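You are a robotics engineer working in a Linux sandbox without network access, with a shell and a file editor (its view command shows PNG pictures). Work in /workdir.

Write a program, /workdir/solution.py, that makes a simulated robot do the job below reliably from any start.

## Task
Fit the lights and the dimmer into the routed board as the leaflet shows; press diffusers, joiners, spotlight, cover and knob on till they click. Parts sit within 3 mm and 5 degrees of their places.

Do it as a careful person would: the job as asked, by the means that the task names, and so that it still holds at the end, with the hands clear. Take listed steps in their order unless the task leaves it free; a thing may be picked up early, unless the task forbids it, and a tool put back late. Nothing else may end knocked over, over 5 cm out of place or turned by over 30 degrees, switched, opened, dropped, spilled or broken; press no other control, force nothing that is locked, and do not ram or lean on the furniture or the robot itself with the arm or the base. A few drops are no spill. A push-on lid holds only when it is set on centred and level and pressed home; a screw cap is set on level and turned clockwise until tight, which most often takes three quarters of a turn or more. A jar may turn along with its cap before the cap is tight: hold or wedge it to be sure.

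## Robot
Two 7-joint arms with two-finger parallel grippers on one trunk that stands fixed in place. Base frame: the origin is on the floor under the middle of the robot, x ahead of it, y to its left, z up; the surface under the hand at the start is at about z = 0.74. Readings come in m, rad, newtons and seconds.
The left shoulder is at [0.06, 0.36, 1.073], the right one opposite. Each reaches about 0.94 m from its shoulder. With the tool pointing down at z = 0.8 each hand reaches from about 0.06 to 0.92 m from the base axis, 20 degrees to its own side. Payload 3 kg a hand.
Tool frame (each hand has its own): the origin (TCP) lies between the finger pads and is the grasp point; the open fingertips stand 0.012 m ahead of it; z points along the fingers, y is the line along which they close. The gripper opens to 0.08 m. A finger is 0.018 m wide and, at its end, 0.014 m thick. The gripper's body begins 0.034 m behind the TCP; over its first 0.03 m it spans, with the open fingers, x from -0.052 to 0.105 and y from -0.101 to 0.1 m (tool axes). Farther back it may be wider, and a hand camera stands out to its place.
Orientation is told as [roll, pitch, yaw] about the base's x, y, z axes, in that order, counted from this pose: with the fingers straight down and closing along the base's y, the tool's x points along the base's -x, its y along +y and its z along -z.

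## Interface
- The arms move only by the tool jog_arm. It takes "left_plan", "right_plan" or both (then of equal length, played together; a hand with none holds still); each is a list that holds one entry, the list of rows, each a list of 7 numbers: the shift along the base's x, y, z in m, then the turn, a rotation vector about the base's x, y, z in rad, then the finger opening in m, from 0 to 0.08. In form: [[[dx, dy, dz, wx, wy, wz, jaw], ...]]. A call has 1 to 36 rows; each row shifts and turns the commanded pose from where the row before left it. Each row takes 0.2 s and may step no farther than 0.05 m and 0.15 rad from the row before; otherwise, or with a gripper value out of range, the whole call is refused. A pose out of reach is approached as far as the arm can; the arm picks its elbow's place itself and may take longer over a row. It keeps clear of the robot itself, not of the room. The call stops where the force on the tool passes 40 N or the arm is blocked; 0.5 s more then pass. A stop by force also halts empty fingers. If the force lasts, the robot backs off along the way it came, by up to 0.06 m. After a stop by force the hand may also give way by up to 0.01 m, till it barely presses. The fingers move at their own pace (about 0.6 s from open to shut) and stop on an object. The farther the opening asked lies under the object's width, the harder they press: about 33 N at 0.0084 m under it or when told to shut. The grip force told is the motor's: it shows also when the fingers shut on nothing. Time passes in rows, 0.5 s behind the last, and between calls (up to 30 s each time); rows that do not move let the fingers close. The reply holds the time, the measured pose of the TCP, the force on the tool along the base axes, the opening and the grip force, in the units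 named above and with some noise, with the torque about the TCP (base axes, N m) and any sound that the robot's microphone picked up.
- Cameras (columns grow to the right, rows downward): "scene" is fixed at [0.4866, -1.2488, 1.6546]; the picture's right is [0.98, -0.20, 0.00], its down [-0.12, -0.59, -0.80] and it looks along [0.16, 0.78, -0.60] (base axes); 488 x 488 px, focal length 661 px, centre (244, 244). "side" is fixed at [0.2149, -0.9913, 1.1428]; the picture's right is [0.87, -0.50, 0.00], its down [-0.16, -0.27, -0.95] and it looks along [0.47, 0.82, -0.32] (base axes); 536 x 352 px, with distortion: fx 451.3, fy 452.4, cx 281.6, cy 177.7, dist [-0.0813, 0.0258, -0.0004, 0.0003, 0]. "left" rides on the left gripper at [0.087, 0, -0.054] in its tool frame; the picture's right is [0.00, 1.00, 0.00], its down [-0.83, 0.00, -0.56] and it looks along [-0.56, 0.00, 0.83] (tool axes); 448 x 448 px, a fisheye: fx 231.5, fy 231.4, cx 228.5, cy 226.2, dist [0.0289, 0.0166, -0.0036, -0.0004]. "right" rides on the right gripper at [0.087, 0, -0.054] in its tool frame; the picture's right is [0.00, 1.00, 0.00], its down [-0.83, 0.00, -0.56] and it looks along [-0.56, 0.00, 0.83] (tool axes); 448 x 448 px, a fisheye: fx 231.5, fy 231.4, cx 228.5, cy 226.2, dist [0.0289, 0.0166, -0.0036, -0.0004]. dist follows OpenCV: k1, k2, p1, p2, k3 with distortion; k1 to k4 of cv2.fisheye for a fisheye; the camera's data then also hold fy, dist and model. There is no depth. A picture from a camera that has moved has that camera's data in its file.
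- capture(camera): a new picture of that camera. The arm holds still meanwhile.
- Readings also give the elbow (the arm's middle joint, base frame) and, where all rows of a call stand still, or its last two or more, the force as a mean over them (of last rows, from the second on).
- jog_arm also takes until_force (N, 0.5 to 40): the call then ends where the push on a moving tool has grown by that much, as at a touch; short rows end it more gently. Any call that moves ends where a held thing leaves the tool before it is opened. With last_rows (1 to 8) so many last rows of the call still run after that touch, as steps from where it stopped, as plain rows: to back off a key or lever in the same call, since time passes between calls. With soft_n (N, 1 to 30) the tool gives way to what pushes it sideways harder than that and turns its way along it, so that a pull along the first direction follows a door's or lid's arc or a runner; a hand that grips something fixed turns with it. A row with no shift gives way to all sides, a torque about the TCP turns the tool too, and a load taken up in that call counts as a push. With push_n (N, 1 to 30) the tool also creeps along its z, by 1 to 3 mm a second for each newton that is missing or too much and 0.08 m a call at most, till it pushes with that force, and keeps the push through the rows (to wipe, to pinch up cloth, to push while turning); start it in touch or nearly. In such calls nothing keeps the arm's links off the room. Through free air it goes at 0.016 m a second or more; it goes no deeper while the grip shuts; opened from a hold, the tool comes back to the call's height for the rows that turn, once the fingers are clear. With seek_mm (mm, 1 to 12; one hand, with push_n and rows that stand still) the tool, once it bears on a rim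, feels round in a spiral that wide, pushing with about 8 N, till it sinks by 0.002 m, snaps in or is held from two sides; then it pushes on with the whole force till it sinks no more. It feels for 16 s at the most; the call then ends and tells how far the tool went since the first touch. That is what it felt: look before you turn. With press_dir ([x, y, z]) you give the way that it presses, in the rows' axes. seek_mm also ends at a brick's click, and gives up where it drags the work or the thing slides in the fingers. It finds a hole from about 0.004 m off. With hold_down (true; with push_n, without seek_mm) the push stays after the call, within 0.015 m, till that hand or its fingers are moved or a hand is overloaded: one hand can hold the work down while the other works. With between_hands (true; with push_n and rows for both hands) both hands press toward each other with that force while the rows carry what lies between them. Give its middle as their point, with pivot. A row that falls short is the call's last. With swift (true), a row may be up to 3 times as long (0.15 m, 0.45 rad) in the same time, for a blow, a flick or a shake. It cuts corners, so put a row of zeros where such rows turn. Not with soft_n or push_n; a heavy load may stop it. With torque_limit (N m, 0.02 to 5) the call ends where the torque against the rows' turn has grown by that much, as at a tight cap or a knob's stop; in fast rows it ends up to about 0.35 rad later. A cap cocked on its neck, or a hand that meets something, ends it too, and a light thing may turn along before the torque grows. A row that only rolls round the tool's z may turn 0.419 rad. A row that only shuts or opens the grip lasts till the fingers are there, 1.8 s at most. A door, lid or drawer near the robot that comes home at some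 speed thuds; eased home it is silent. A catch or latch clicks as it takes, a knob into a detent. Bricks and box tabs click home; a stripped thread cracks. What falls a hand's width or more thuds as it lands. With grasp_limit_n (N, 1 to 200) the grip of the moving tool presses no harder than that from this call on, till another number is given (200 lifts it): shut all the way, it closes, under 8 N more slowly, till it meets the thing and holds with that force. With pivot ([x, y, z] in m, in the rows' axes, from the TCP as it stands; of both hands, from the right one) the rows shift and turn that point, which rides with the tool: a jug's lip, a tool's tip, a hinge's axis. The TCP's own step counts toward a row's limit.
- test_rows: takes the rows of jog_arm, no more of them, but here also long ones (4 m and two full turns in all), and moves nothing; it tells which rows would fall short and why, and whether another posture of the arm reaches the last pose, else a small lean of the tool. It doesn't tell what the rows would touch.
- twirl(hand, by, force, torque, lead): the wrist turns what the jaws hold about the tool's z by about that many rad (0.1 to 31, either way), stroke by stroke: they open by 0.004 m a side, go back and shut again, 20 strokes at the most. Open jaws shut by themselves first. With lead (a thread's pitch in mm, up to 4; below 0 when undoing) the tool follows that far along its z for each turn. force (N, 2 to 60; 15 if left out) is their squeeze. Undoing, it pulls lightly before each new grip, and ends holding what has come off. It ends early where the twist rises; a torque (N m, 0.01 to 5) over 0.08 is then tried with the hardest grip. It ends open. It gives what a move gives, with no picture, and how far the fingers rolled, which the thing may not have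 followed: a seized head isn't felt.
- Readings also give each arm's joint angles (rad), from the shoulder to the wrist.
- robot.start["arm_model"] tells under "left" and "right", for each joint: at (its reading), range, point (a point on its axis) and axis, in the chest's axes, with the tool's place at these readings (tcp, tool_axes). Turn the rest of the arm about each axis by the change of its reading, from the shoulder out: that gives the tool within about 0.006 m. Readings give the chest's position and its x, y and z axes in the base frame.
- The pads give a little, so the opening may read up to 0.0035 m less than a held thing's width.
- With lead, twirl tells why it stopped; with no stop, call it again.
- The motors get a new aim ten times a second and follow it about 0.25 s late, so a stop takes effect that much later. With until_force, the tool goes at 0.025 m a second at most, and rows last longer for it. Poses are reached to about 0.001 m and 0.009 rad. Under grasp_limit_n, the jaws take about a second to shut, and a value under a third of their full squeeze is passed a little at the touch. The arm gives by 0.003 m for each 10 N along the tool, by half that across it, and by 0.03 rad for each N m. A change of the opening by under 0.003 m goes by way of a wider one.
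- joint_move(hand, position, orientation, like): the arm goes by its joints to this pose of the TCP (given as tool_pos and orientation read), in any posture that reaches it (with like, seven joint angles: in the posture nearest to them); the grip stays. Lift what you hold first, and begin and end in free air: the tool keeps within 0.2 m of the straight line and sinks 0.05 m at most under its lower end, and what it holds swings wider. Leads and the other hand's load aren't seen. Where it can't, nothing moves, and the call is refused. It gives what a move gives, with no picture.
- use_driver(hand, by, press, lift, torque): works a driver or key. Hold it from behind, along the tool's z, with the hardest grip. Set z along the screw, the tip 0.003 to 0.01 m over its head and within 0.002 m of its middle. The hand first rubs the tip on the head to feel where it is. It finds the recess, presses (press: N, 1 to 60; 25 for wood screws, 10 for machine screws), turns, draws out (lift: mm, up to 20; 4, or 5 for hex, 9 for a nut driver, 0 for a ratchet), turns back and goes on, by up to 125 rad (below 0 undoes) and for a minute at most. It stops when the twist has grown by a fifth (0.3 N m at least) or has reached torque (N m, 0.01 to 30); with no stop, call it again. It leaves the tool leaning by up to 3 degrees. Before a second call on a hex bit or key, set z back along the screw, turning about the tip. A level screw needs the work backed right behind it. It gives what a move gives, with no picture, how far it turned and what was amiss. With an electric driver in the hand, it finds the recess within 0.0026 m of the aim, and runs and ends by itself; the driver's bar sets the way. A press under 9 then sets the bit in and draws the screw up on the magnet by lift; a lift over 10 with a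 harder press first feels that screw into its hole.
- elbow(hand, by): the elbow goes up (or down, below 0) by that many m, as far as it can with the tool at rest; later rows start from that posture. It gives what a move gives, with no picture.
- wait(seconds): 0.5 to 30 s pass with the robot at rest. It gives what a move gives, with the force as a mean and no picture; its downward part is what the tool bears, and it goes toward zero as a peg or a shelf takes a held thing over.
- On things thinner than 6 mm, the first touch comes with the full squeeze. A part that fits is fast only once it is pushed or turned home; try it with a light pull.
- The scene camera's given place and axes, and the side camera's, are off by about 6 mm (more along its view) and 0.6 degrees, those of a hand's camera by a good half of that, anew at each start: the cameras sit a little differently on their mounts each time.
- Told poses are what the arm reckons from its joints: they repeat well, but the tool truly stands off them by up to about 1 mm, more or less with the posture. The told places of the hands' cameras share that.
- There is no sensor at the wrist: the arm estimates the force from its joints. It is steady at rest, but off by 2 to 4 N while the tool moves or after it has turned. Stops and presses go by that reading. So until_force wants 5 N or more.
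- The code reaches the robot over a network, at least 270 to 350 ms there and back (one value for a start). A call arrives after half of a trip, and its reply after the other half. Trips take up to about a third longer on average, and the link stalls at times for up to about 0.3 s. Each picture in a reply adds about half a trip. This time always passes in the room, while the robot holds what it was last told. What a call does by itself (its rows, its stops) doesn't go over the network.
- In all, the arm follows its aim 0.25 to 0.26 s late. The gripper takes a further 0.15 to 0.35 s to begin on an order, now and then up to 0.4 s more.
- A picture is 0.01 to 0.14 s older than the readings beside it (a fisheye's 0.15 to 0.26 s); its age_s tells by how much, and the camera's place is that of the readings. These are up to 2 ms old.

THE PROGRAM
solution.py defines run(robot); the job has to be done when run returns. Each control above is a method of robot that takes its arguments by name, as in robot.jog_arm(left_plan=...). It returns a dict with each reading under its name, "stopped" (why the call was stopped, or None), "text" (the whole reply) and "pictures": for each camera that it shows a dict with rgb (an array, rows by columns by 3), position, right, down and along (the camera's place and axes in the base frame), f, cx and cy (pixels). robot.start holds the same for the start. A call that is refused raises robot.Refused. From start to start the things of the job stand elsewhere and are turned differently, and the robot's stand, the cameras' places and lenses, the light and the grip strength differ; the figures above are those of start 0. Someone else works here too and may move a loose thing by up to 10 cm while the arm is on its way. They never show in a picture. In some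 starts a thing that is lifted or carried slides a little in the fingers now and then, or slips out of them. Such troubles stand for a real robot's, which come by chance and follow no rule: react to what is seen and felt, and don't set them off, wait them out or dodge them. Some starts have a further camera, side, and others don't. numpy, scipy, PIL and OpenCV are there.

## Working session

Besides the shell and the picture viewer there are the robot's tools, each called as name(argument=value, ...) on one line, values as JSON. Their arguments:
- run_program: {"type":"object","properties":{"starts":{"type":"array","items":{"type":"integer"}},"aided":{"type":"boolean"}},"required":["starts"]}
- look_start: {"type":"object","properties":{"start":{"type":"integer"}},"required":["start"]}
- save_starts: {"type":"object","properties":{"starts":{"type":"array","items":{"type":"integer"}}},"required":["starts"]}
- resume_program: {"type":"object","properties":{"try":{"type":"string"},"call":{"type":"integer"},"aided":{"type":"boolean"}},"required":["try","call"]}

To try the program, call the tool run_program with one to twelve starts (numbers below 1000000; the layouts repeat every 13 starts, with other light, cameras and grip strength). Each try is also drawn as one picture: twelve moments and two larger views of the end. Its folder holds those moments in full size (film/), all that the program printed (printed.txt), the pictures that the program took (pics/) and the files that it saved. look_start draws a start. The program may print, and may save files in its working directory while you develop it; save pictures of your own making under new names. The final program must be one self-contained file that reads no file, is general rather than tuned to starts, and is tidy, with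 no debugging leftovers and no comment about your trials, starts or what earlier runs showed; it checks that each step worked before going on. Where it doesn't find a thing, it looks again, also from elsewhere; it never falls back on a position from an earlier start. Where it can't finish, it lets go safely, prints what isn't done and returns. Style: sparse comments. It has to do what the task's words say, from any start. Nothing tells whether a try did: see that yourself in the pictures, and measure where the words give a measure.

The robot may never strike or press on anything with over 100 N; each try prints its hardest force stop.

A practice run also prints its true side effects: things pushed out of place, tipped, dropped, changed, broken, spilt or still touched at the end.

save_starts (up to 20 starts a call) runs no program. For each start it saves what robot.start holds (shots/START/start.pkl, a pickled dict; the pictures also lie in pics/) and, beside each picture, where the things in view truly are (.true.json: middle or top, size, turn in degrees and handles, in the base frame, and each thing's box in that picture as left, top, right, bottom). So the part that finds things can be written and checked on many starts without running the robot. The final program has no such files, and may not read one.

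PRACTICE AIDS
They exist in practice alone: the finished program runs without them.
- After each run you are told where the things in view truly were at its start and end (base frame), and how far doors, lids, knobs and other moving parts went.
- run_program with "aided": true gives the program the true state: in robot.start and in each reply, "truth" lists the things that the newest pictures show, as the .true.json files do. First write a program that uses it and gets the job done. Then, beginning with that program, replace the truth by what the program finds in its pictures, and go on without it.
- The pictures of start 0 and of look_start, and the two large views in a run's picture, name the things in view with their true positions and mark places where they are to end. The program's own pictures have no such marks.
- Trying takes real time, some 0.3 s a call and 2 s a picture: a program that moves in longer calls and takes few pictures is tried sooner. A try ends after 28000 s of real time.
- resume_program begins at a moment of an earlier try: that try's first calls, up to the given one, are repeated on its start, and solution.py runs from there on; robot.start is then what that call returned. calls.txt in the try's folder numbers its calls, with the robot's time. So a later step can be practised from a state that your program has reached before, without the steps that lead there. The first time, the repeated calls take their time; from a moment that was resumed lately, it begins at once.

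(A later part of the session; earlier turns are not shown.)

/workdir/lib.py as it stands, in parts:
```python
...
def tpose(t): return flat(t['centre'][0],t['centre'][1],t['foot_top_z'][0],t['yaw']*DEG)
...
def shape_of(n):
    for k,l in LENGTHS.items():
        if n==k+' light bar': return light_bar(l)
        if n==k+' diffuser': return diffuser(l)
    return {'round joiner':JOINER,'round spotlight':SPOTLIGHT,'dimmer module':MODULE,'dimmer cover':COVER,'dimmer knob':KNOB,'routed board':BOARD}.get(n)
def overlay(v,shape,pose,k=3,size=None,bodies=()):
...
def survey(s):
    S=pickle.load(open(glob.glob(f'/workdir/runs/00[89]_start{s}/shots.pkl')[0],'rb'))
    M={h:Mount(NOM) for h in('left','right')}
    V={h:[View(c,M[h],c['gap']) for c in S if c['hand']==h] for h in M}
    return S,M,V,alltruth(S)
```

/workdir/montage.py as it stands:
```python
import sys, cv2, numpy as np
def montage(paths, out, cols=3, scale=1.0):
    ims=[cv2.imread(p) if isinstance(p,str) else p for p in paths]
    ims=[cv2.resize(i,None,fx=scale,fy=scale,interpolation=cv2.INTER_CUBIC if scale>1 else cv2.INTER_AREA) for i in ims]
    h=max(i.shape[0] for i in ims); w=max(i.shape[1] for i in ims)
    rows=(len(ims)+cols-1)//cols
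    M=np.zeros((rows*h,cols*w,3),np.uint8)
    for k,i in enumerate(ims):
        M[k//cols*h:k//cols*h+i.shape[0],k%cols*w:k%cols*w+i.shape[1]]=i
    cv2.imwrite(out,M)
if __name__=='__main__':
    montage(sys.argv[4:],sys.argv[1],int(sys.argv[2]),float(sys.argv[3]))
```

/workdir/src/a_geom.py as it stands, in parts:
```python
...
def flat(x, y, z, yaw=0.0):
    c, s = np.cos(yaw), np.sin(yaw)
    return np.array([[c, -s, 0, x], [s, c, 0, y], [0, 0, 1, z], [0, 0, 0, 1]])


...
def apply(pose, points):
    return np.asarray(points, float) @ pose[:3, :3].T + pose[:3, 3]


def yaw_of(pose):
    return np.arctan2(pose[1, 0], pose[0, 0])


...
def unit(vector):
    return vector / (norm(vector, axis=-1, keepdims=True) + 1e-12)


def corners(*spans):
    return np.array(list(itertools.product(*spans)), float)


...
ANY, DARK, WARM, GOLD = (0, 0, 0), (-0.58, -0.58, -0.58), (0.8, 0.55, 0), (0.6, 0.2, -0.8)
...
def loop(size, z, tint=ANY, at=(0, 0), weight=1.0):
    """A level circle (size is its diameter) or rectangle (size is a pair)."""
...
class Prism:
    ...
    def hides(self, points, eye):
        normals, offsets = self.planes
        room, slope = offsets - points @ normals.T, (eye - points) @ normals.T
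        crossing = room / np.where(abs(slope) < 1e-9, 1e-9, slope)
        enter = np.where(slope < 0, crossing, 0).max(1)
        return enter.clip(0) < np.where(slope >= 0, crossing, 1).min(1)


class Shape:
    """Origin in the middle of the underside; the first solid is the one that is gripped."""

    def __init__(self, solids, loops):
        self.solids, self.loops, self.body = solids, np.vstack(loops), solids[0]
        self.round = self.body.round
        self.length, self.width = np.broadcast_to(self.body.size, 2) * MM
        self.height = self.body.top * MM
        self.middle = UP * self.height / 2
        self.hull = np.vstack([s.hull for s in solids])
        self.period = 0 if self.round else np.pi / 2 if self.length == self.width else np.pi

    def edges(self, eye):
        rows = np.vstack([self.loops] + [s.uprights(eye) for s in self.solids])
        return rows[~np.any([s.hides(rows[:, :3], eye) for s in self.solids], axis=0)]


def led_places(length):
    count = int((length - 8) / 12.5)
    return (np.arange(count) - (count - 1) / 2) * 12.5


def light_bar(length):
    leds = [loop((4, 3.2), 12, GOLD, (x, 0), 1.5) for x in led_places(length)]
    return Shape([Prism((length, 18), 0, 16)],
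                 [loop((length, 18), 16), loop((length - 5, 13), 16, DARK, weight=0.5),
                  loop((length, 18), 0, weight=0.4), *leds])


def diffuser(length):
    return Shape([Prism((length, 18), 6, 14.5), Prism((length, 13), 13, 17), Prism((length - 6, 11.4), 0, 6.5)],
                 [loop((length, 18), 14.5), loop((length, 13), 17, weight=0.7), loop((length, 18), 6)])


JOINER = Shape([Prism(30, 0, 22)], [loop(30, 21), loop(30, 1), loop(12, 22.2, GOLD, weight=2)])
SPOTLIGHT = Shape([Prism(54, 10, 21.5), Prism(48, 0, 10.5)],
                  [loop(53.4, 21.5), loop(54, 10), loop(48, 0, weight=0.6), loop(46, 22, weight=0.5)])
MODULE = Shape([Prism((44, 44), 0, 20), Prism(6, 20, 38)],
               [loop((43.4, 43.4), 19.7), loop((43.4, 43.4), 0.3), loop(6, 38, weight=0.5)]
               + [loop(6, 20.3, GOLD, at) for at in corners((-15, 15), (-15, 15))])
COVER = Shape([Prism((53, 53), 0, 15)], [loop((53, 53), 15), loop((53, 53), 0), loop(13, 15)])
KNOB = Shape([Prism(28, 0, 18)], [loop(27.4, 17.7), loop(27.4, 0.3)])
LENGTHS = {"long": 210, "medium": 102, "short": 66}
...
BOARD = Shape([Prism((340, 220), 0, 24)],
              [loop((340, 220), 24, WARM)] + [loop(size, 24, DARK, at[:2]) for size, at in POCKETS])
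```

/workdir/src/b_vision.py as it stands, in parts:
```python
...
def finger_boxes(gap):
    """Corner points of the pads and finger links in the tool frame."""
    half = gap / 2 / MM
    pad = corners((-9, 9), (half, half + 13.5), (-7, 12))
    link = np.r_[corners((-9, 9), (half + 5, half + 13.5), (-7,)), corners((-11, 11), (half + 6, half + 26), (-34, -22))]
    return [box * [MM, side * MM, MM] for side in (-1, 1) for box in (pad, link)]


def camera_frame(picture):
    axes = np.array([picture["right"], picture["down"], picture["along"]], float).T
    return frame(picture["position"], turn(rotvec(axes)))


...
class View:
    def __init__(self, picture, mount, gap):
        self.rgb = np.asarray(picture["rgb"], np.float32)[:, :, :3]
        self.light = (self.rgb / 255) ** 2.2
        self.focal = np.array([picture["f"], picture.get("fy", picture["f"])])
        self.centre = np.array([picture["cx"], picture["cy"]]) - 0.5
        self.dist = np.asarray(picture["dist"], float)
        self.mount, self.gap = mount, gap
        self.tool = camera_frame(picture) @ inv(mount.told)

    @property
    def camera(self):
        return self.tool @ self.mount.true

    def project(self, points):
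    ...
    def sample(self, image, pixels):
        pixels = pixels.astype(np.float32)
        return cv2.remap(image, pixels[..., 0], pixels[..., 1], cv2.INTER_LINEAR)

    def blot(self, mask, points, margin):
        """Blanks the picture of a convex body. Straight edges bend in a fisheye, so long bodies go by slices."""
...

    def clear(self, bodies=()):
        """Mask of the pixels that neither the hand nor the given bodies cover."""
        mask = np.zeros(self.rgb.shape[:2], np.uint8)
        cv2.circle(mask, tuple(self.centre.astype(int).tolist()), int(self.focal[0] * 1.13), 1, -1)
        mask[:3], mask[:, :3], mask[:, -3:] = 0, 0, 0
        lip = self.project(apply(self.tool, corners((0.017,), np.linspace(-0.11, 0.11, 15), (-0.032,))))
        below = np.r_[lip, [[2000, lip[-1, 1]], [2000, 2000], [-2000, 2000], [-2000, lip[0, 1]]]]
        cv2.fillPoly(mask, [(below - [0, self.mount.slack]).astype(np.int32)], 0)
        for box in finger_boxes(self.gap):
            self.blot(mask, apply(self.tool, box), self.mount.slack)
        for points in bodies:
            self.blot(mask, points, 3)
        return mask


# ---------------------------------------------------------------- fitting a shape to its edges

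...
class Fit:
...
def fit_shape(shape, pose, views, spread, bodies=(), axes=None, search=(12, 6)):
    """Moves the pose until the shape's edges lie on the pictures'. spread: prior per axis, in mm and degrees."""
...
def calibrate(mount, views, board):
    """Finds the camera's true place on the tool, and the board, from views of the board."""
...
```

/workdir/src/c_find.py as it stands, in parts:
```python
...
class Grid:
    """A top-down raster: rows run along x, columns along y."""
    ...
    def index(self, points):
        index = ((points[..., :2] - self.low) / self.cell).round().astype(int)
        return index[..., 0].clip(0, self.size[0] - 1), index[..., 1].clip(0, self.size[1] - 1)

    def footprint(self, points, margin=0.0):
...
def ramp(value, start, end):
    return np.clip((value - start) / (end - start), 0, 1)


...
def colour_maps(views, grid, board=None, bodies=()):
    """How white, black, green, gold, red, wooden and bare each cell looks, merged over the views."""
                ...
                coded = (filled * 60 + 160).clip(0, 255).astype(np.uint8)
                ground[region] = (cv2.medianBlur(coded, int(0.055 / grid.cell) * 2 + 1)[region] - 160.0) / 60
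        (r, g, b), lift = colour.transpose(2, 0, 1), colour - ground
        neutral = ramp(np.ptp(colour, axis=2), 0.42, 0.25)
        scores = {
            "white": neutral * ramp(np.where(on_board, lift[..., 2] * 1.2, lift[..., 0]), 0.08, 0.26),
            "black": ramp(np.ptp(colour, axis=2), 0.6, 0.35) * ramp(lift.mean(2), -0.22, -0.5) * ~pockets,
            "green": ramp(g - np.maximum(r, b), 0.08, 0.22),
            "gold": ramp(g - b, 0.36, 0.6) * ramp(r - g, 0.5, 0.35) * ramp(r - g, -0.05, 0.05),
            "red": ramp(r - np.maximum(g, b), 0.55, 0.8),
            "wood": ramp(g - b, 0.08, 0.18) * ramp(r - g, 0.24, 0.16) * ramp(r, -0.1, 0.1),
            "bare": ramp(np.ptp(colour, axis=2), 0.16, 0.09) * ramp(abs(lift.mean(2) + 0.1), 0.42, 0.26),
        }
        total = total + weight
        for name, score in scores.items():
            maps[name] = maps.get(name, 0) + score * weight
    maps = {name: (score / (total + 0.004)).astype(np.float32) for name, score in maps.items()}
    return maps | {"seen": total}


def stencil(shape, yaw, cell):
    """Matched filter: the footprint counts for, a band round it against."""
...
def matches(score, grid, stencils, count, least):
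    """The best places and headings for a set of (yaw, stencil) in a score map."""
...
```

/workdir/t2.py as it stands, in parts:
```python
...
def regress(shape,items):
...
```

View /workdir/v/sv.png

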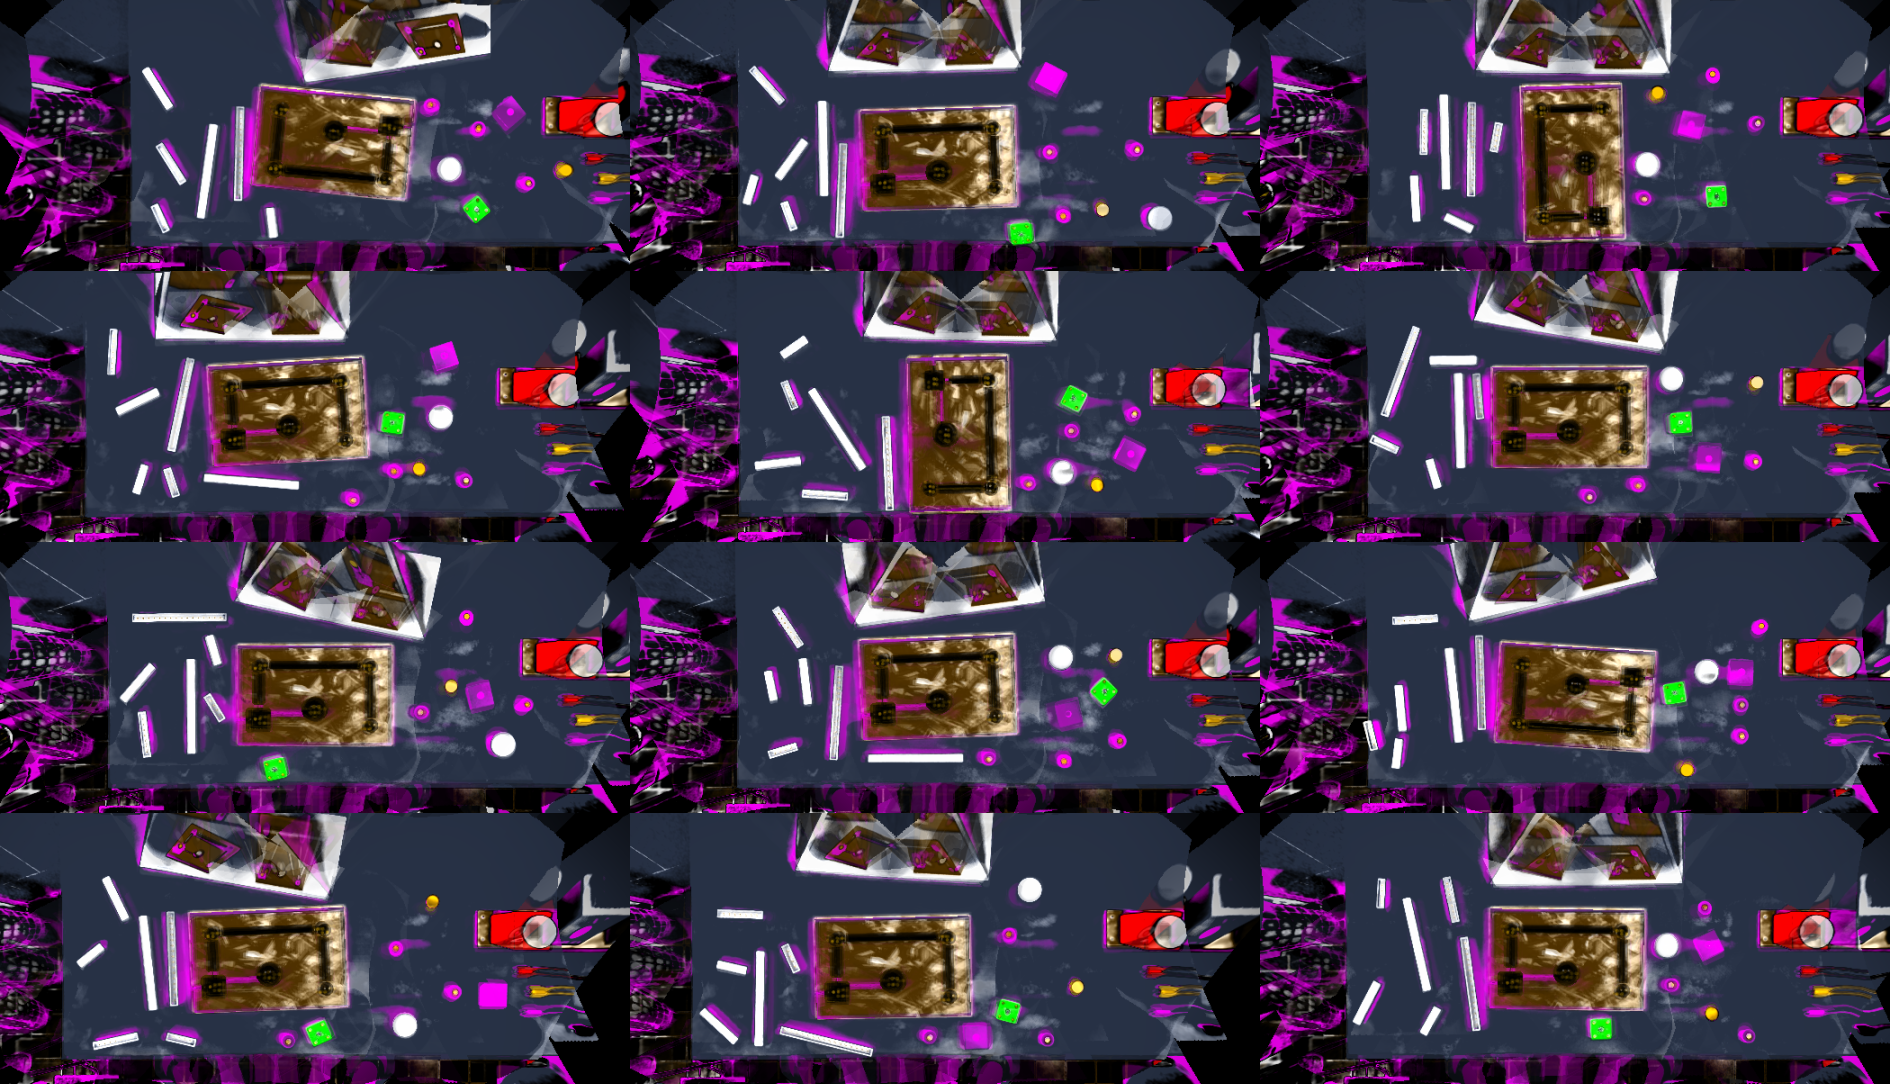

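```bash
cd /workdir && cat >> src/c_find.py <<'E'


def find_leaflet(maps, grid, board):
    """The foot of the leaflet, which stands behind the board; its x axis points to the back."""
    paper = np.clip(maps["white"] + maps["wood"], 0, 1) * ~grid.footprint(apply(board, BOARD.hull), 0.004)
    offsets = (np.stack(np.indices((241, 241)), -1) - 120) * grid.cell
    stencils = []
    for yaw in np.arange(-40, 41, 2) * DEG:
        back, side = (offsets @ flat(0, 0, 0, yaw)[:2, :2]).transpose(2, 0, 1)
        sheet, front = (abs(side) < 0.21) & (abs(back - 0.01) < 0.01), (abs(side) < 0.21) & (abs(back + 0.01) < 0.01)
        stencils.append((yaw, (sheet / sheet.sum() - front / front.sum()).astype(np.float32)))
    for _, x, y, yaw in matches(paper.astype(np.float32), grid, stencils, 8, 0.35):
        if x > board[0, 3] + 0.08:
            return flat(x - 0.008, y, TABLE, yaw)
    return None


@dataclass(eq=False)
class Part:
    name: str
    shape: Shape
    colours: tuple
    seat: np.ndarray
    depth: float
    clicks: bool = True
    base: object = None
    pose: object = None
    seated: bool = False

    @property
    def hull(self):
        return apply(self.pose, self.shape.hull)

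    @property
    def centre(self):
        return apply(self.pose, self.shape.middle)


def make_parts():
    """All parts in the leaflet's order. seat: place on the board; depth: how far a part sinks into what guides it."""
    def seat(place, z):
        return flat(place[0] * MM, place[1] * MM, z * MM, place[2] * DEG)

    bars = [Part(f"{k} light bar", light_bar(n), ("white",), seat(CHANNELS[k], 14), 0.010, False) for k, n in LENGTHS.items()]
    covers = [Part(f"{k} diffuser", diffuser(n), ("white",), seat(CHANNELS[k], 24), 0.006, base=bar)
              for (k, n), bar in zip(LENGTHS.items(), bars)]
    joiners = [Part("joiner", JOINER, ("black", "gold"), seat(place, 14), 0.010) for place in JOINER_PLACES]
    spotlight = Part("spotlight", SPOTLIGHT, ("white",), seat(SPOT_PLACE, 14), 0.010)
    module = Part("dimmer module", MODULE, ("green",), seat(DIMMER_PLACE, 14), 0.010, False)
    cover = Part("dimmer cover", COVER, ("black",), seat(DIMMER_PLACE, 24), 0.010, base=module)
    knob = Part("dimmer knob", KNOB, ("gold",), seat(DIMMER_PLACE, 40), 0.012, base=module)
    return bars + covers + joiners + [spotlight, module, cover, knob]


def best_views(views, point, count):
    def merit(view):
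        ray = view.camera[:3, 3] - point
        inside = view.sample(view.clear(), view.project(point)[None, None])[0, 0]
        return inside * unit(ray)[2] ** 2 / max(norm(ray), 0.15) ** 2

    ranked = sorted(((merit(v), k) for k, v in enumerate(views)), reverse=True)
    return [views[k] for score, k in ranked[:count] if score > 0.25 * ranked[0][0]]


def led_contrast(shape, pose, views, bodies=()):
    """How much yellower a strip is at the places of a light bar's LEDs than between them."""
    x = led_places(shape.length / MM)
    points = apply(pose, np.stack([np.c_[x + shift, 0 * x, 0 * x + 12] for shift in (0, -6.25, 6.25)]) * MM)
    best = 0.0
    for view in views:
        pixels = view.project(points)
        colour, seen = np.log(view.sample(view.rgb, pixels) + 10), view.sample(view.clear(bodies), pixels).all(0)
        yellow = colour[..., 0] - colour[..., 2]
        if seen.sum() >= 2:
            best = max(best, np.median((yellow[0] - yellow[1:].max(0))[seen]))
    return best


def likeness(part, pose, views, bodies=()):
    """Tells light bars from diffusers, which have the same outline."""
    if part.shape.period != np.pi:
        return 1.0
    lit = ramp(led_contrast(part.shape, pose, views, bodies), 0.01, 0.05)
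    return 1 - 0.7 * (lit if part.clicks else 1 - lit)


def rest_height(board, point):
    """Height of what lies under a point: the board or the table."""
    inside = (abs(apply(inv(board), point)[:2]) < [BOARD.length / 2, BOARD.width / 2]).all()
    return TABLE + BOARD.height * inside


def sightings(part, views, maps, grid, board, bodies=()):
    """Places where the part seems to stand upright, as (quality, pose)."""
    shape, found = part.shape, []
    yaws = np.arange(0, shape.period, 0.007 / shape.length) if shape.period else [0.0]
    score = np.clip(sum(maps[name] for name in part.colours), 0, 1)
    for match, x, y, yaw in matches(score, grid, [(a, stencil(shape, a, grid.cell)) for a in yaws], 7, 0.2):
        pose = flat(x, y, rest_height(board, (x, y, 0)), yaw)
        near = best_views(views, apply(pose, shape.middle), 2)
        fit = fit_shape(shape, pose, near, (3, 3, 0.4, 0.1, 0.1, 0.2 / shape.length if shape.period else 0.01), bodies) if near else Fit(pose)
        if fit.seen > 0.4:
            found.append((fit.support * min(1, 0.4 + match) * likeness(part, fit.pose, near, bodies), fit.pose))
    return found
E
cat > t5.py <<'E'
from lib import *
for s in range(13,26):
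    S,M,V,T=survey(s); b=tpose([t for t in T if 'board' in t['name']][0]); t0=time.time()
    for h in M: B=calibrate(M[h],V[h][1:],b)
    vs=V['left'][1:]+V['right'][1:]
    g=Grid((0.5,-0.75),(1.1,0.65),0.002); m=colour_maps(vs,g,B)
    lf=find_leaflet(m,g,B); tl=[t for t in T if 'leaflet' in t['name']]
    print(s,'leaf',None if lf is None else (lf[:2,3]*1e3,round(yaw_of(lf)/DEG)),tl and (tl[0]['centre'],tl[0]['yaw'],tl[0]['size'] if s==13 else ''))
    out=''; P=make_parts()
    for p in P[:7]+P[9:]:
        c=sorted(sightings(p,vs,m,g,B),key=lambda x:-x[0]); ts=[t for t in T if t['name'].endswith(p.name)]
        err=[min(norm(q[:2,3]-t['centre'][:2]) for t in ts)*1e3 for _,q in c]
        good=[(q,e) for (q,_),e in zip(c,err) if e<4]; bad=[q for (q,_),e in zip(c,err) if e>=4]
        out+=' %s:%s/%.2f'%(''.join(w[0] for w in p.name.split()),','.join('%.2f(%.0f)'%x for x in good),max(bad+[0]))
    print('   ',out,'%.1fs'%(time.time()-t0))
E
python3 t5.py
```

```text
13 leaf (array([ 942., -240.]), 10) ([1.052, -0.218, 0.873], -81.0, [0.42, 0.193, 0.265])
     llb:0.78(1)/0.19 mlb:0.72(1)/0.19 slb:0.72(1)/0.65 ld:0.69(1)/0.52 md:0.69(1)/0.63 sd:0.64(1)/0.67 j:0.80(2),0.71(1),0.69(2)/0.38 s:0.55(1)/0.31 dm:0.61(2)/0.00 dc:0.58(2)/0.19 dk:0.81(2)/0.26 8.0s
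14 leaf (array([934.,  -4.]), 0) ([1.046, -0.001, 0.873], -88.0, '')
     llb:0.79(2)/0.17 mlb:0.79(3)/0.52 slb:0.77(2)/0.80 ld:0.62(3)/0.49 md:0.58(3)/0.58 sd:0.60(2)/0.56 j:0.80(0),0.80(1),0.76(0)/0.21 s:0.58(2)/0.30 dm:0.80(0)/0.00 dc:0.90(1)/0.21 dk:0.43(1)/0.26 8.1s
15 leaf (array([930., -48.]), 0) ([1.042, -0.047, 0.873], -91.0, '')
     llb:0.80(0)/0.18 mlb:0.82(0)/0.69 slb:0.85(0)/0.73 ld:0.67(0)/0.54 md:0.67(1)/0.62 sd:0.60(0)/0.62 j:0.72(1)/0.32 s:0.48(1)/0.31 dm:0.65(2)/0.21 dc:0.65(2)/0.20 dk:0.73(2)/0.27 7.5s
16 leaf (array([938.,  94.]), 0) ([1.051, 0.093, 0.873], -90.0, '')
     llb:0.80(1)/0.58 mlb:0.73(1)/0.71 slb:0.79(1)/0.69 ld:0.70(1)/0.59 md:0.59(1)/0.74 sd:0.62(0)/0.70 j:0.77(1),0.77(0),0.75(0)/0.28 s:0.49(1)/0.34 dm:0.79(0)/0.14 dc:0.76(1)/0.24 dk:0.57(0)/0.31 7.0s
17 leaf (array([938., -86.]), 0) ([1.051, -0.086, 0.873], -91.0, '')
     llb:0.80(1)/0.62 mlb:0.87(0)/0.19 slb:0.80(1)/0.74 ld:0.68(1)/0.51 md:0.63(0)/0.68 sd:0.55(1)/0.65 j:0.77(0),0.74(1),0.73(1)/0.28 s:0.48(1)/0.35 dm:0.76(0)/0.00 dc:0.79(0)/0.31 dk:0.56(1)/0.32 7.0s
18 leaf (array([946., -38.]), -10) ([1.058, -0.053, 0.873], -99.0, '')
     llb:0.74(1)/0.17 mlb:0.76(1)/0.69 slb:0.73(1)/0.19 ld:0.59(1)/0.44 md:0.62(1)/0.54 sd:0.61(1)/0.59 j:0.80(1),0.72(2)/0.22 s:0.49(1)/0.32 dm:0.72(0)/0.16 dc:0.70(1)/0.23 dk:0.62(1)/0.29 7.1s
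19 leaf (array([916., -84.]), -12) ([1.025, -0.103, 0.873], -102.0, '')
     llb:0.87(1)/0.67 mlb:0.83(1)/0.79 slb:0.79(1)/0.32 ld:0.69(1)/0.52 md:0.73(1)/0.65 sd:0.66(1)/0.71 j:0.81(2),0.74(1),0.72(1)/0.28 s:0.51(1)/0.32 dm:0.75(0)/0.00 dc:0.70(1)/0.30 dk:0.51(1)/0.33 7.2s
20 leaf (array([932., -66.]), 8) ([1.042, -0.05, 0.873], -83.0, '')
     llb:0.78(1)/0.18 mlb:0.85(1)/0.51 slb:0.79(1)/0.74 ld:0.73(1)/0.58 md:0.71(0)/0.77 sd:0.63(1)/0.76 j:0.80(1),0.75(1),0.62(1)/0.25 s:0.49(1)/0.35 dm:0.72(1)/0.15 dc:/0.21 dk:0.53(1)/0.26 7.4s
21 leaf (array([962., -28.]), 14) ([1.072, -0.001, 0.873], -76.0, '')
     llb:0.80(1)/0.18 mlb:0.85(1)/0.46 slb:0.84(1)/0.77 ld:0.63(1)/0.48 md:0.59(1)/0.59 sd:0.58(1)/0.58 j:0.82(1),0.76(0)/0.31 s:0.52(0)/0.36 dm:0.76(0)/0.18 dc:0.69(0)/0.21 dk:0.63(0)/0.28 7.4s
22 leaf (array([936., 128.]), -10) ([1.046, 0.112, 0.873], -100.0, '')
     llb:0.82(0)/0.18 mlb:0.82(1)/0.21 slb:0.83(1)/0.72 ld:0.64(1)/0.49 md:0.70(2)/0.59 sd:0.69(0)/0.68 j:0.82(1),0.78(0)/0.24 s:0.48(0)/0.44 dm:0.69(1)/0.00 dc:0.92(0)/0.28 dk:0.55(1)/0.30 7.2s
23 leaf (array([950.,  70.]), -4) ([1.063, 0.06, 0.873], -93.0, '')
     llb:0.86(2)/0.20 mlb:0.82(2)/0.19 slb:0.82(2)/0.75 ld:0.68(2)/0.53 md:0.81(2)/0.64 sd:0.67(2)/0.76 j:0.75(2)/0.34 s:0.47(2)/0.33 dm:0.74(2)/0.16 dc:0.72(1),0.57(1)/0.33 dk:0.66(2)/0.28 7.9s
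24 leaf (array([932., -78.]), 0) ([1.043, -0.077, 0.873], -89.0, '')
     llb:0.81(1)/0.18 mlb:0.72(2)/0.18 slb:0.72(2)/0.20 ld:0.66(1)/0.54 md:0.68(1)/0.62 sd:0.69(2)/0.63 j:0.81(0)/0.33 s:0.49(1)/0.33 dm:0.64(1)/0.16 dc:0.72(0)/0.32 dk:0.56(1)/0.31 7.4s
25 leaf (array([960., -14.]), 12) ([1.071, 0.007, 0.873], -78.0, '')
     llb:0.78(1)/0.18 mlb:0.76(1)/0.41 slb:0.80(0)/0.69 ld:0.65(0)/0.50 md:0.56(1)/0.59 sd:0.61(0)/0.59 j:0.82(0),0.80(1),0.72(1)/0.29 s:0.57(1)/0.32 dm:0.73(1)/0.13 dc:0.79(1)/0.31 dk:0.51(1)/0.32 7.5s
```

```bash
cd /workdir && cat > t6.py <<'E'
from t2 import *
items={n:[] for n in('round spotlight','dimmer knob','medium light bar')}; ims=[]
for s in range(13,26):
    S,M,V,T=survey(s); b=tpose([t for t in T if 'board' in t['name']][0])
    for h in M: B=calibrate(M[h],V[h][1:],b)
    for n in items:
        t=[t for t in T if t['name']==n][0]; sh=shape_of(n); vs=best_views(V['left'][1:]+V['right'][1:],np.array(t['centre']),4)
        f=fit_shape(sh,tpose(t),vs,(1,1,.05,.01,.01,.5 if sh.period else .01),search=()); items[n].append((f.pose,vs))
        if s in(13,15,17,20,22): ims+=[overlay(v,sh,f.pose,4,300) for v in vs[:2]]
for n in items: print(n); regress(shape_of(n),items[n])
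montage(ims,'v/sv.png',6,1)
E
python3 t6.py
```

```text
round spotlight
   loop z 21.5 size [53.4 53.4] n 1754 w 0.99  d(size,z) [-0.97  0.22] mad 0.28
   loop z 10.0 size [54. 54.] n 993 w 0.88  d(size,z) [-1.14 -0.42] mad 0.96
   loop z 0.0 size [48. 48.] n 606 w 0.80  d(size,z) [-1.57 -0.12] mad 1.31
   loop z 22.0 size [46. 46.] n 1764 w 0.93  d(size,z) [ 6.24 -0.23] mad 0.38
dimmer knob
   loop z 17.7 size [27.31 27.35] n 1041 w 0.97  d(size,z) [-1.54  0.66] mad 0.28
   loop z 0.3 size [27.31 27.35] n 585 w 0.97  d(size,z) [0.78 0.46] mad 0.24
medium light bar
   loop z 16.0 size [102.  18.] n 1418 w 0.99  d(size,z) [ 0.02 -0.09 -0.01] mad 0.15
   loop z 16.0 size [97. 13.] n 1309 w 0.83  d(size,z) [-0.94 -0.76  0.11] mad 0.31
   loop z 0.0 size [102.  18.] n 690 w 0.87  d(size,z) [-0.24 -0.21 -0.03] mad 0.69
```

View /workdir/v/sv.png

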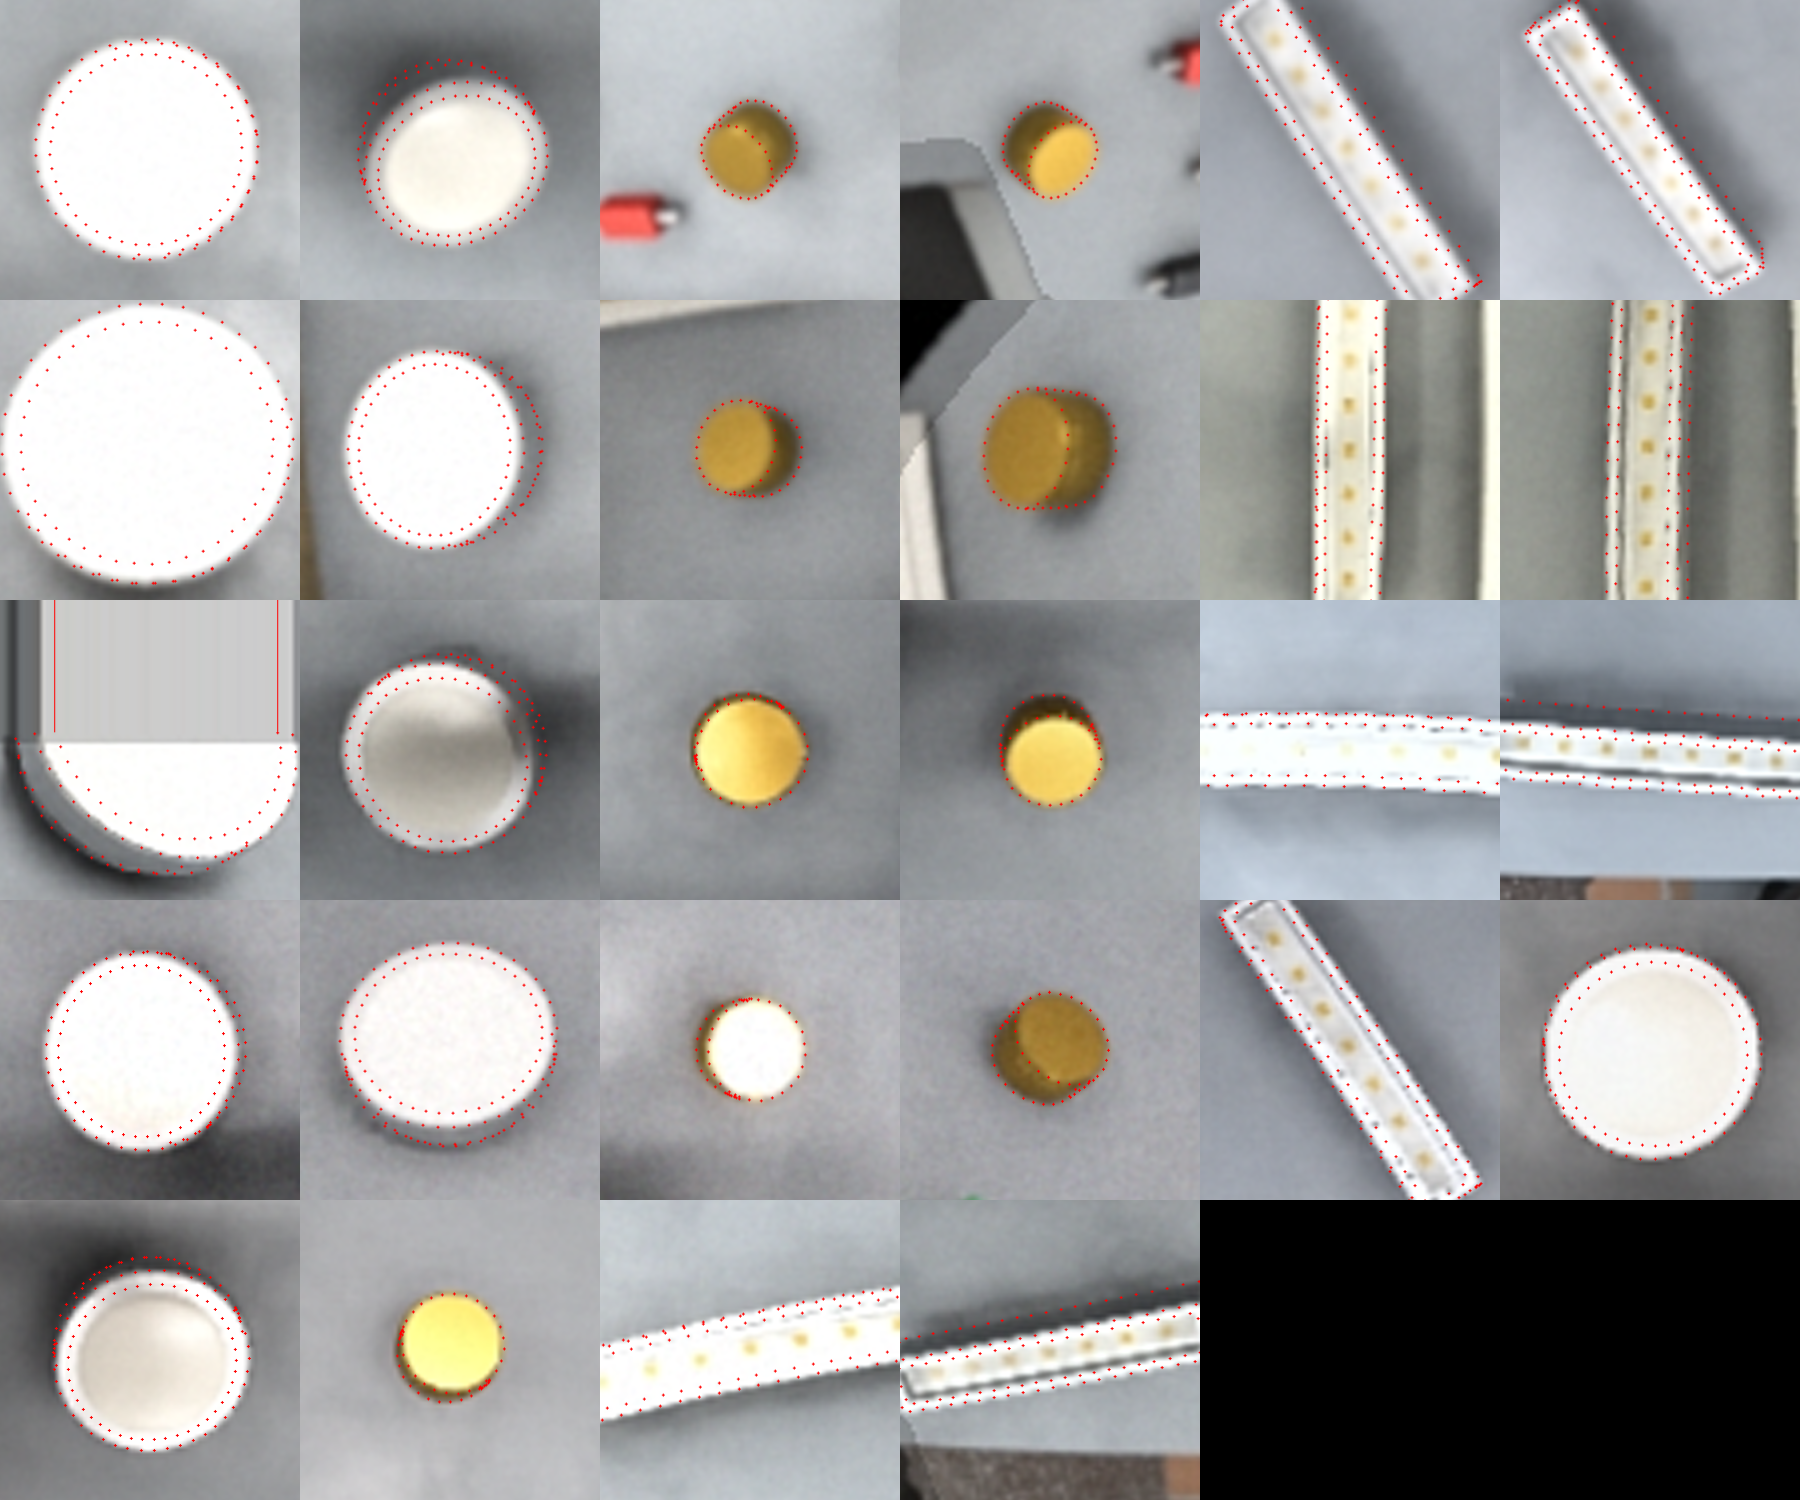

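```bash
cd /workdir && python3 - <<'E'
s=open('src/a_geom.py').read()
s=s.replace('''    def __init__(self, solids, loops):
        self.solids, self.loops, self.body = solids, np.vstack(loops), solids[0]
''','''    def __init__(self, solids, loops, sunk=(np.zeros((0, 13)),)):
        self.solids, self.loops, self.sunk, self.body = solids, np.vstack(loops), np.vstack(sunk), solids[0]
''')
s=s.replace('''        return rows[~np.any([s.hides(rows[:, :3], eye) for s in self.solids], axis=0)]
''','''        ray = eye - self.sunk[:, :3]
        return np.r_[rows[~np.any([s.hides(rows[:, :3], eye) for s in self.solids], axis=0)],
                     self.sunk[ray[:, 2] > np.maximum(abs(ray[:, 1]), abs(ray[:, 0]) * 0.55)]]
''')
s=s.replace('''                 [loop((length, 18), 16), loop((length - 5, 13), 16, DARK, weight=0.5),
                  loop((length, 18), 0, weight=0.4), *leds])''','''                 [loop((length, 18), 16), loop((length - 5.4, 12.6), 16, DARK, weight=0.4),
                  loop((length, 18), 0, weight=0.3)], leds)''')
s=s.replace("GOLD, (x, 0), 1.5)","GOLD, (x, 0))")
s=s.replace('''[loop(53.4, 21.5), loop(54, 10), loop(48, 0, weight=0.6), loop(46, 22, weight=0.5)]''','''[loop(52.5, 21.8), loop(53.6, 10, weight=0.4), loop(47.5, 0.3, weight=0.3)]''')
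s=s.replace("SPOTLIGHT = Shape([Prism(54, 10, 21.5)","SPOTLIGHT = Shape([Prism(54, 10, 22)")
s=s.replace("[loop(27.4, 17.7), loop(27.4, 0.3)]","[loop(26.2, 18), loop(28, 0.8)]")
s=s.replace("loop(12, 22.2, GOLD","loop(11.5, 22.2, GOLD").replace("loop(6, 20.3, GOLD","loop(5.6, 20.3, GOLD")
s=s.replace("loop((43.4, 43.4), 0.3)","loop((43.8, 43.8), 0.8)").replace("loop((53, 53), 0), loop(13, 15)","loop((53, 53), 0.3), loop(13.4, 15)")
open('src/a_geom.py','w').write(s)
s=open('src/c_find.py').read()
s=s.replace('''            "gold": ramp(g - b, 0.36, 0.6) * ramp''','''            "gold": ramp(g - b - 0.25 * on_board, 0.12, 0.35) * ramp''')
s=s.replace('''def best_views(views, point, count):
    def merit(view):
        ray = view.camera[:3, 3] - point
        inside = view.sample(view.clear(), view.project(point)[None, None])[0, 0]
        return inside * unit(ray)[2] ** 2 / max(norm(ray), 0.15) ** 2
''','''def best_views(views, hull, count):
    def merit(view):
        ray = view.camera[:3, 3] - hull.mean(0)
        inside = view.sample(view.open, view.project(hull)[None]).mean()
        return inside ** 3 * unit(ray)[2] ** 2 / max(norm(ray), 0.15) ** 2
''')
s=s.replace("best_views(views, apply(pose, shape.middle), 2)","best_views(views, apply(pose, shape.hull), 2)")
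s=s.replace('''    score = np.clip(sum(maps[name] for name in part.colours), 0, 1)
''','''    score = np.clip(sum(maps[name] for name in part.colours), 0, 1) * maps["open"]
''')
s=s.replace('''    return maps | {"seen": total}''','''    return maps | {"seen": total, "open": np.ones(grid.size, np.float32)}''')
s=s.replace("for a in yaws], 7, 0.2)","for a in yaws], 6, 0.1)")
s=s.replace('''        fit = fit_shape(shape, pose, near, (3, 3, 0.4, 0.1, 0.1, 0.2 / shape.length if shape.period else 0.01), bodies) if near else Fit(pose)
''','''        fit = fit_shape(shape, pose, near, standing(shape, 3), bodies) if near else Fit(pose)
''')
s=s.replace('''def sightings(''','''def standing(shape, doubt):
    """Prior spread for a part that stands flat, with its place known to about doubt mm."""
    return doubt, doubt, 0.4, 0.1, 0.1, 0.06 * doubt / shape.length if shape.period else 0.01


def sightings(''')
s+='''

def disc(radius, grid):
    return cv2.getStructuringElement(cv2.MORPH_ELLIPSE, (2 * round(radius / grid.cell) + 1,) * 2)


def table_top(maps, grid, board):
    """The cells that belong to the table, with what lies on it."""
    known = (maps["bare"] > 0.5) | grid.footprint(apply(board, BOARD.hull), 0.01)
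    known = cv2.morphologyEx(known.astype(np.uint8), cv2.MORPH_OPEN, disc(0.008, grid))
    known = cv2.morphologyEx(known, cv2.MORPH_CLOSE, disc(0.06, grid))
    labels = cv2.connectedComponents(cv2.morphologyEx(known, cv2.MORPH_OPEN, disc(0.03, grid)))[1]
    return labels == labels[grid.index(board[:3, 3])]


def find_parts(parts, views, maps, grid, board, bodies=()):
    """Gives a pose to each of the parts that is seen; large ones first, so that they explain their cells."""
    for part in sorted(parts, key=lambda p: (-p.shape.length, p.clicks)):
        quality, pose = max(sightings(part, views, maps, grid, board, bodies), key=lambda s: s[0], default=(0, None))
        print(part.name, round(quality, 2), end="; ")  # DEV
        if quality > 0.36:
            part.pose = pose
            maps["open"][grid.footprint(part.hull, 0.004)] = 0
'''
open('src/c_find.py','w').write(s)
s=open('src/b_vision.py').read()
s=s.replace('''        self.tool = camera_frame(picture) @ inv(mount.told)
''','''        self.tool = camera_frame(picture) @ inv(mount.told)
        self.masks = {}
''')
a=s.index("    def clear(self"); b=s.index("# ---------------------------------------------------------------- fitting")
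s=s[:a]+'''    @property
    def open(self):
        """Mask of the pixels that the hand itself doesn't cover."""
        slack = self.mount.slack
        if slack not in self.masks:
            mask = self.masks[slack] = np.zeros(self.rgb.shape[:2], np.uint8)
            cv2.circle(mask, tuple(self.centre.astype(int).tolist()), int(self.focal[0] * 1.13), 1, -1)
            mask[:3], mask[:, :3], mask[:, -3:] = 0, 0, 0
            lip = self.project(apply(self.tool, corners((0.017,), np.linspace(-0.11, 0.11, 15), (-0.032,))))
            below = np.r_[lip, [[2000, lip[-1, 1]], [2000, 2000], [-2000, 2000], [-2000, lip[0, 1]]]]
            cv2.fillPoly(mask, [(below - [0, slack]).astype(np.int32)], 0)
            for box in finger_boxes(self.gap):
                self.blot(mask, apply(self.tool, box), slack)
        return self.masks[slack]

    def clear(self, bodies=()):
        mask = self.open.copy()
        for points in bodies:
            self.blot(mask, points, 3)
        return mask


'''+s[b:]
open('src/b_vision.py','w').write(s)
E
cat > t5.py <<'E'
from lib import *
ims=[]
for s in range(13,26):
    S,M,V,T=survey(s); b=tpose([t for t in T if 'board' in t['name']][0]); t0=time.time()
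    for h in M: B=calibrate(M[h],V[h][1:],b)
    vs=V['left'][1:]+V['right'][1:]
    g=Grid((0.45,-0.75),(1.1,0.65),0.002); m=colour_maps(vs,g,B)
    lf=find_leaflet(m,g,B); top=table_top(m,g,B)
    m['open']*=cv2.dilate(top.astype(np.uint8),disc(0.02,g))*~g.footprint(apply(B,BOARD.hull),0.004)*~g.footprint(apply(lf,corners((0,.2),(-.21,.21),(0,))),0.004)*(1-cv2.dilate((m['red']>.5).astype(np.uint8),disc(0.01,g)))
    ims.append((np.dstack([m['open']*120,m['bare']*200,top*120])[::-1,::-1]).astype(np.uint8))
    P=make_parts(); find_parts(P,vs,m,g,B); out=[]
    for p in P:
        ts=[t for t in T if t['name'].endswith(p.name)]
        out.append(-1 if p.pose is None else round(min(norm(p.pose[:2,3]-t['centre'][:2]) for t in ts)*1e3))
    print('\n',s,out,'%.1fs'%(time.time()-t0))
montage(ims[:12],'v/sv.png',4,0.6)
E
python3 t5.py | sed 's/ light bar/B/g; s/ diffuser/D/g; s/dimmer //g'
```

```text
longB 0.7; longD 0.69; mediumB 0.69; mediumD 0.67; shortB 0.7; shortD 0.64; spotlight 0.79; cover 0.59; module 0.63; joiner 0.83; joiner 0.8; joiner 0.74; knob 0.85; 
 13 [1, 1, 1, 1, 1, 1, 2, 1, 2, 1, 2, 2, 2] 7.8s
longB 0.7; longD 0.62; mediumB 0.78; mediumD 0.58; shortB 0.74; shortD 0.6; spotlight 0.79; cover 0.89; module 0.81; joiner 0.83; joiner 0.82; joiner 0.81; knob 0.31; 
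 14 [2, 3, 2, 3, 3, 2, 1, 0, 0, 1, 0, 1, -1] 7.8s
longB 0.69; longD 0.67; mediumB 0.75; mediumD 0.67; shortB 0.8; shortD 0.61; spotlight 0.79; cover 0.65; module 0.66; joiner 0.77; joiner 0.77; joiner 0.65; knob 0.77; 
 15 [0, 0, 0, 0, 1, 0, 1, 2, 2, 1, 2, 2, 2] 7.6s
longB 0.68; longD 0.7; mediumB 0.7; mediumD 0.59; shortB 0.75; shortD 0.62; spotlight 0.8; cover 0.78; module 0.81; joiner 0.82; joiner 0.81; joiner 0.81; knob 0.72; 
 16 [1, 1, 1, 1, 1, 0, 0, 1, 0, 1, 0, 1, 1] 7.2s
longB 0.76; longD 0.69; mediumB 0.81; mediumD 0.63; shortB 0.79; shortD 0.55; spotlight 0.76; cover 0.79; module 0.78; joiner 0.79; joiner 0.78; joiner 0.77; knob 0.71; 
 17 [1, 0, 1, 1, 0, 1, 0, 1, 1, 1, 0, 0, 0] 7.1s
longB 0.67; longD 0.59; mediumB 0.73; mediumD 0.62; shortB 0.7; shortD 0.61; spotlight 0.82; cover 0.7; module 0.74; joiner 0.83; joiner 0.74; joiner 0.62; knob 0.7; 
 18 [1, 1, 1, 1, 1, 1, 1, 2, 1, 1, 0, 1, 1] 6.8s
longB 0.79; longD 0.69; mediumB 0.78; mediumD 0.73; shortB 0.77; shortD 0.68; spotlight 0.79; cover 0.7; module 0.76; joiner 0.84; joiner 0.79; joiner 0.78; knob 0.7; 
 19 [1, 1, 1, 1, 1, 1, 2, 1, 1, 1, 0, 1, 1] 6.8s
longB 0.74; longD 0.73; mediumB 0.81; mediumD 0.71; shortB 0.78; shortD 0.63; spotlight 0.82; cover 0.5; module 0.73; joiner 0.83; joiner 0.79; joiner 0.68; knob 0.64; 
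 20 [1, 1, 0, 1, 0, 1, 1, 1, 1, 1, 1, 1, 1] 7.1s
longB 0.75; longD 0.63; mediumB 0.81; mediumD 0.59; shortB 0.81; shortD 0.58; spotlight 0.82; cover 0.7; module 0.81; joiner 0.83; joiner 0.77; joiner 0.77; knob 0.77; 
 21 [1, 1, 1, 1, 1, 1, 1, 0, 0, 0, 1, 0, 1] 6.9s
longB 0.76; longD 0.64; mediumB 0.79; mediumD 0.7; shortB 0.79; shortD 0.69; spotlight 0.81; cover 0.92; module 0.7; joiner 0.83; joiner 0.81; joiner 0.61; knob 0.77; 
 22 [0, 1, 1, 1, 2, 0, 1, 0, 1, 0, 1, 0, 1] 7.8s
longB 0.75; longD 0.68; mediumB 0.8; mediumD 0.81; shortB 0.77; shortD 0.67; spotlight 0.81; cover 0.71; module 0.76; joiner 0.79; joiner 0.38; joiner 0.56; knob 0.3; 
 23 [2, 2, 1, 2, 2, 2, 2, 134, 2, 1, 2, 1, -1] 8.3s
longB 0.74; longD 0.66; mediumB 0.68; mediumD 0.67; shortB 0.73; shortD 0.69; spotlight 0.75; cover 0.72; module 0.64; joiner 0.83; joiner 0.33; joiner 0.33; knob 0.75; 
 24 [1, 2, 2, 1, 1, 2, 0, -1, -1, 0, 1, 0, 1] 8.1s
longB 0.72; longD 0.65; mediumB 0.74; mediumD 0.56; shortB 0.77; shortD 0.61; spotlight 0.84; cover 0.79; module 0.74; joiner 0.85; joiner 0.82; joiner 0.74; knob 0.75; 
 25 [1, 1, 0, 0, 1, 0, 0, 1, 1, 1, 1, 1, 1] 9.0s
```

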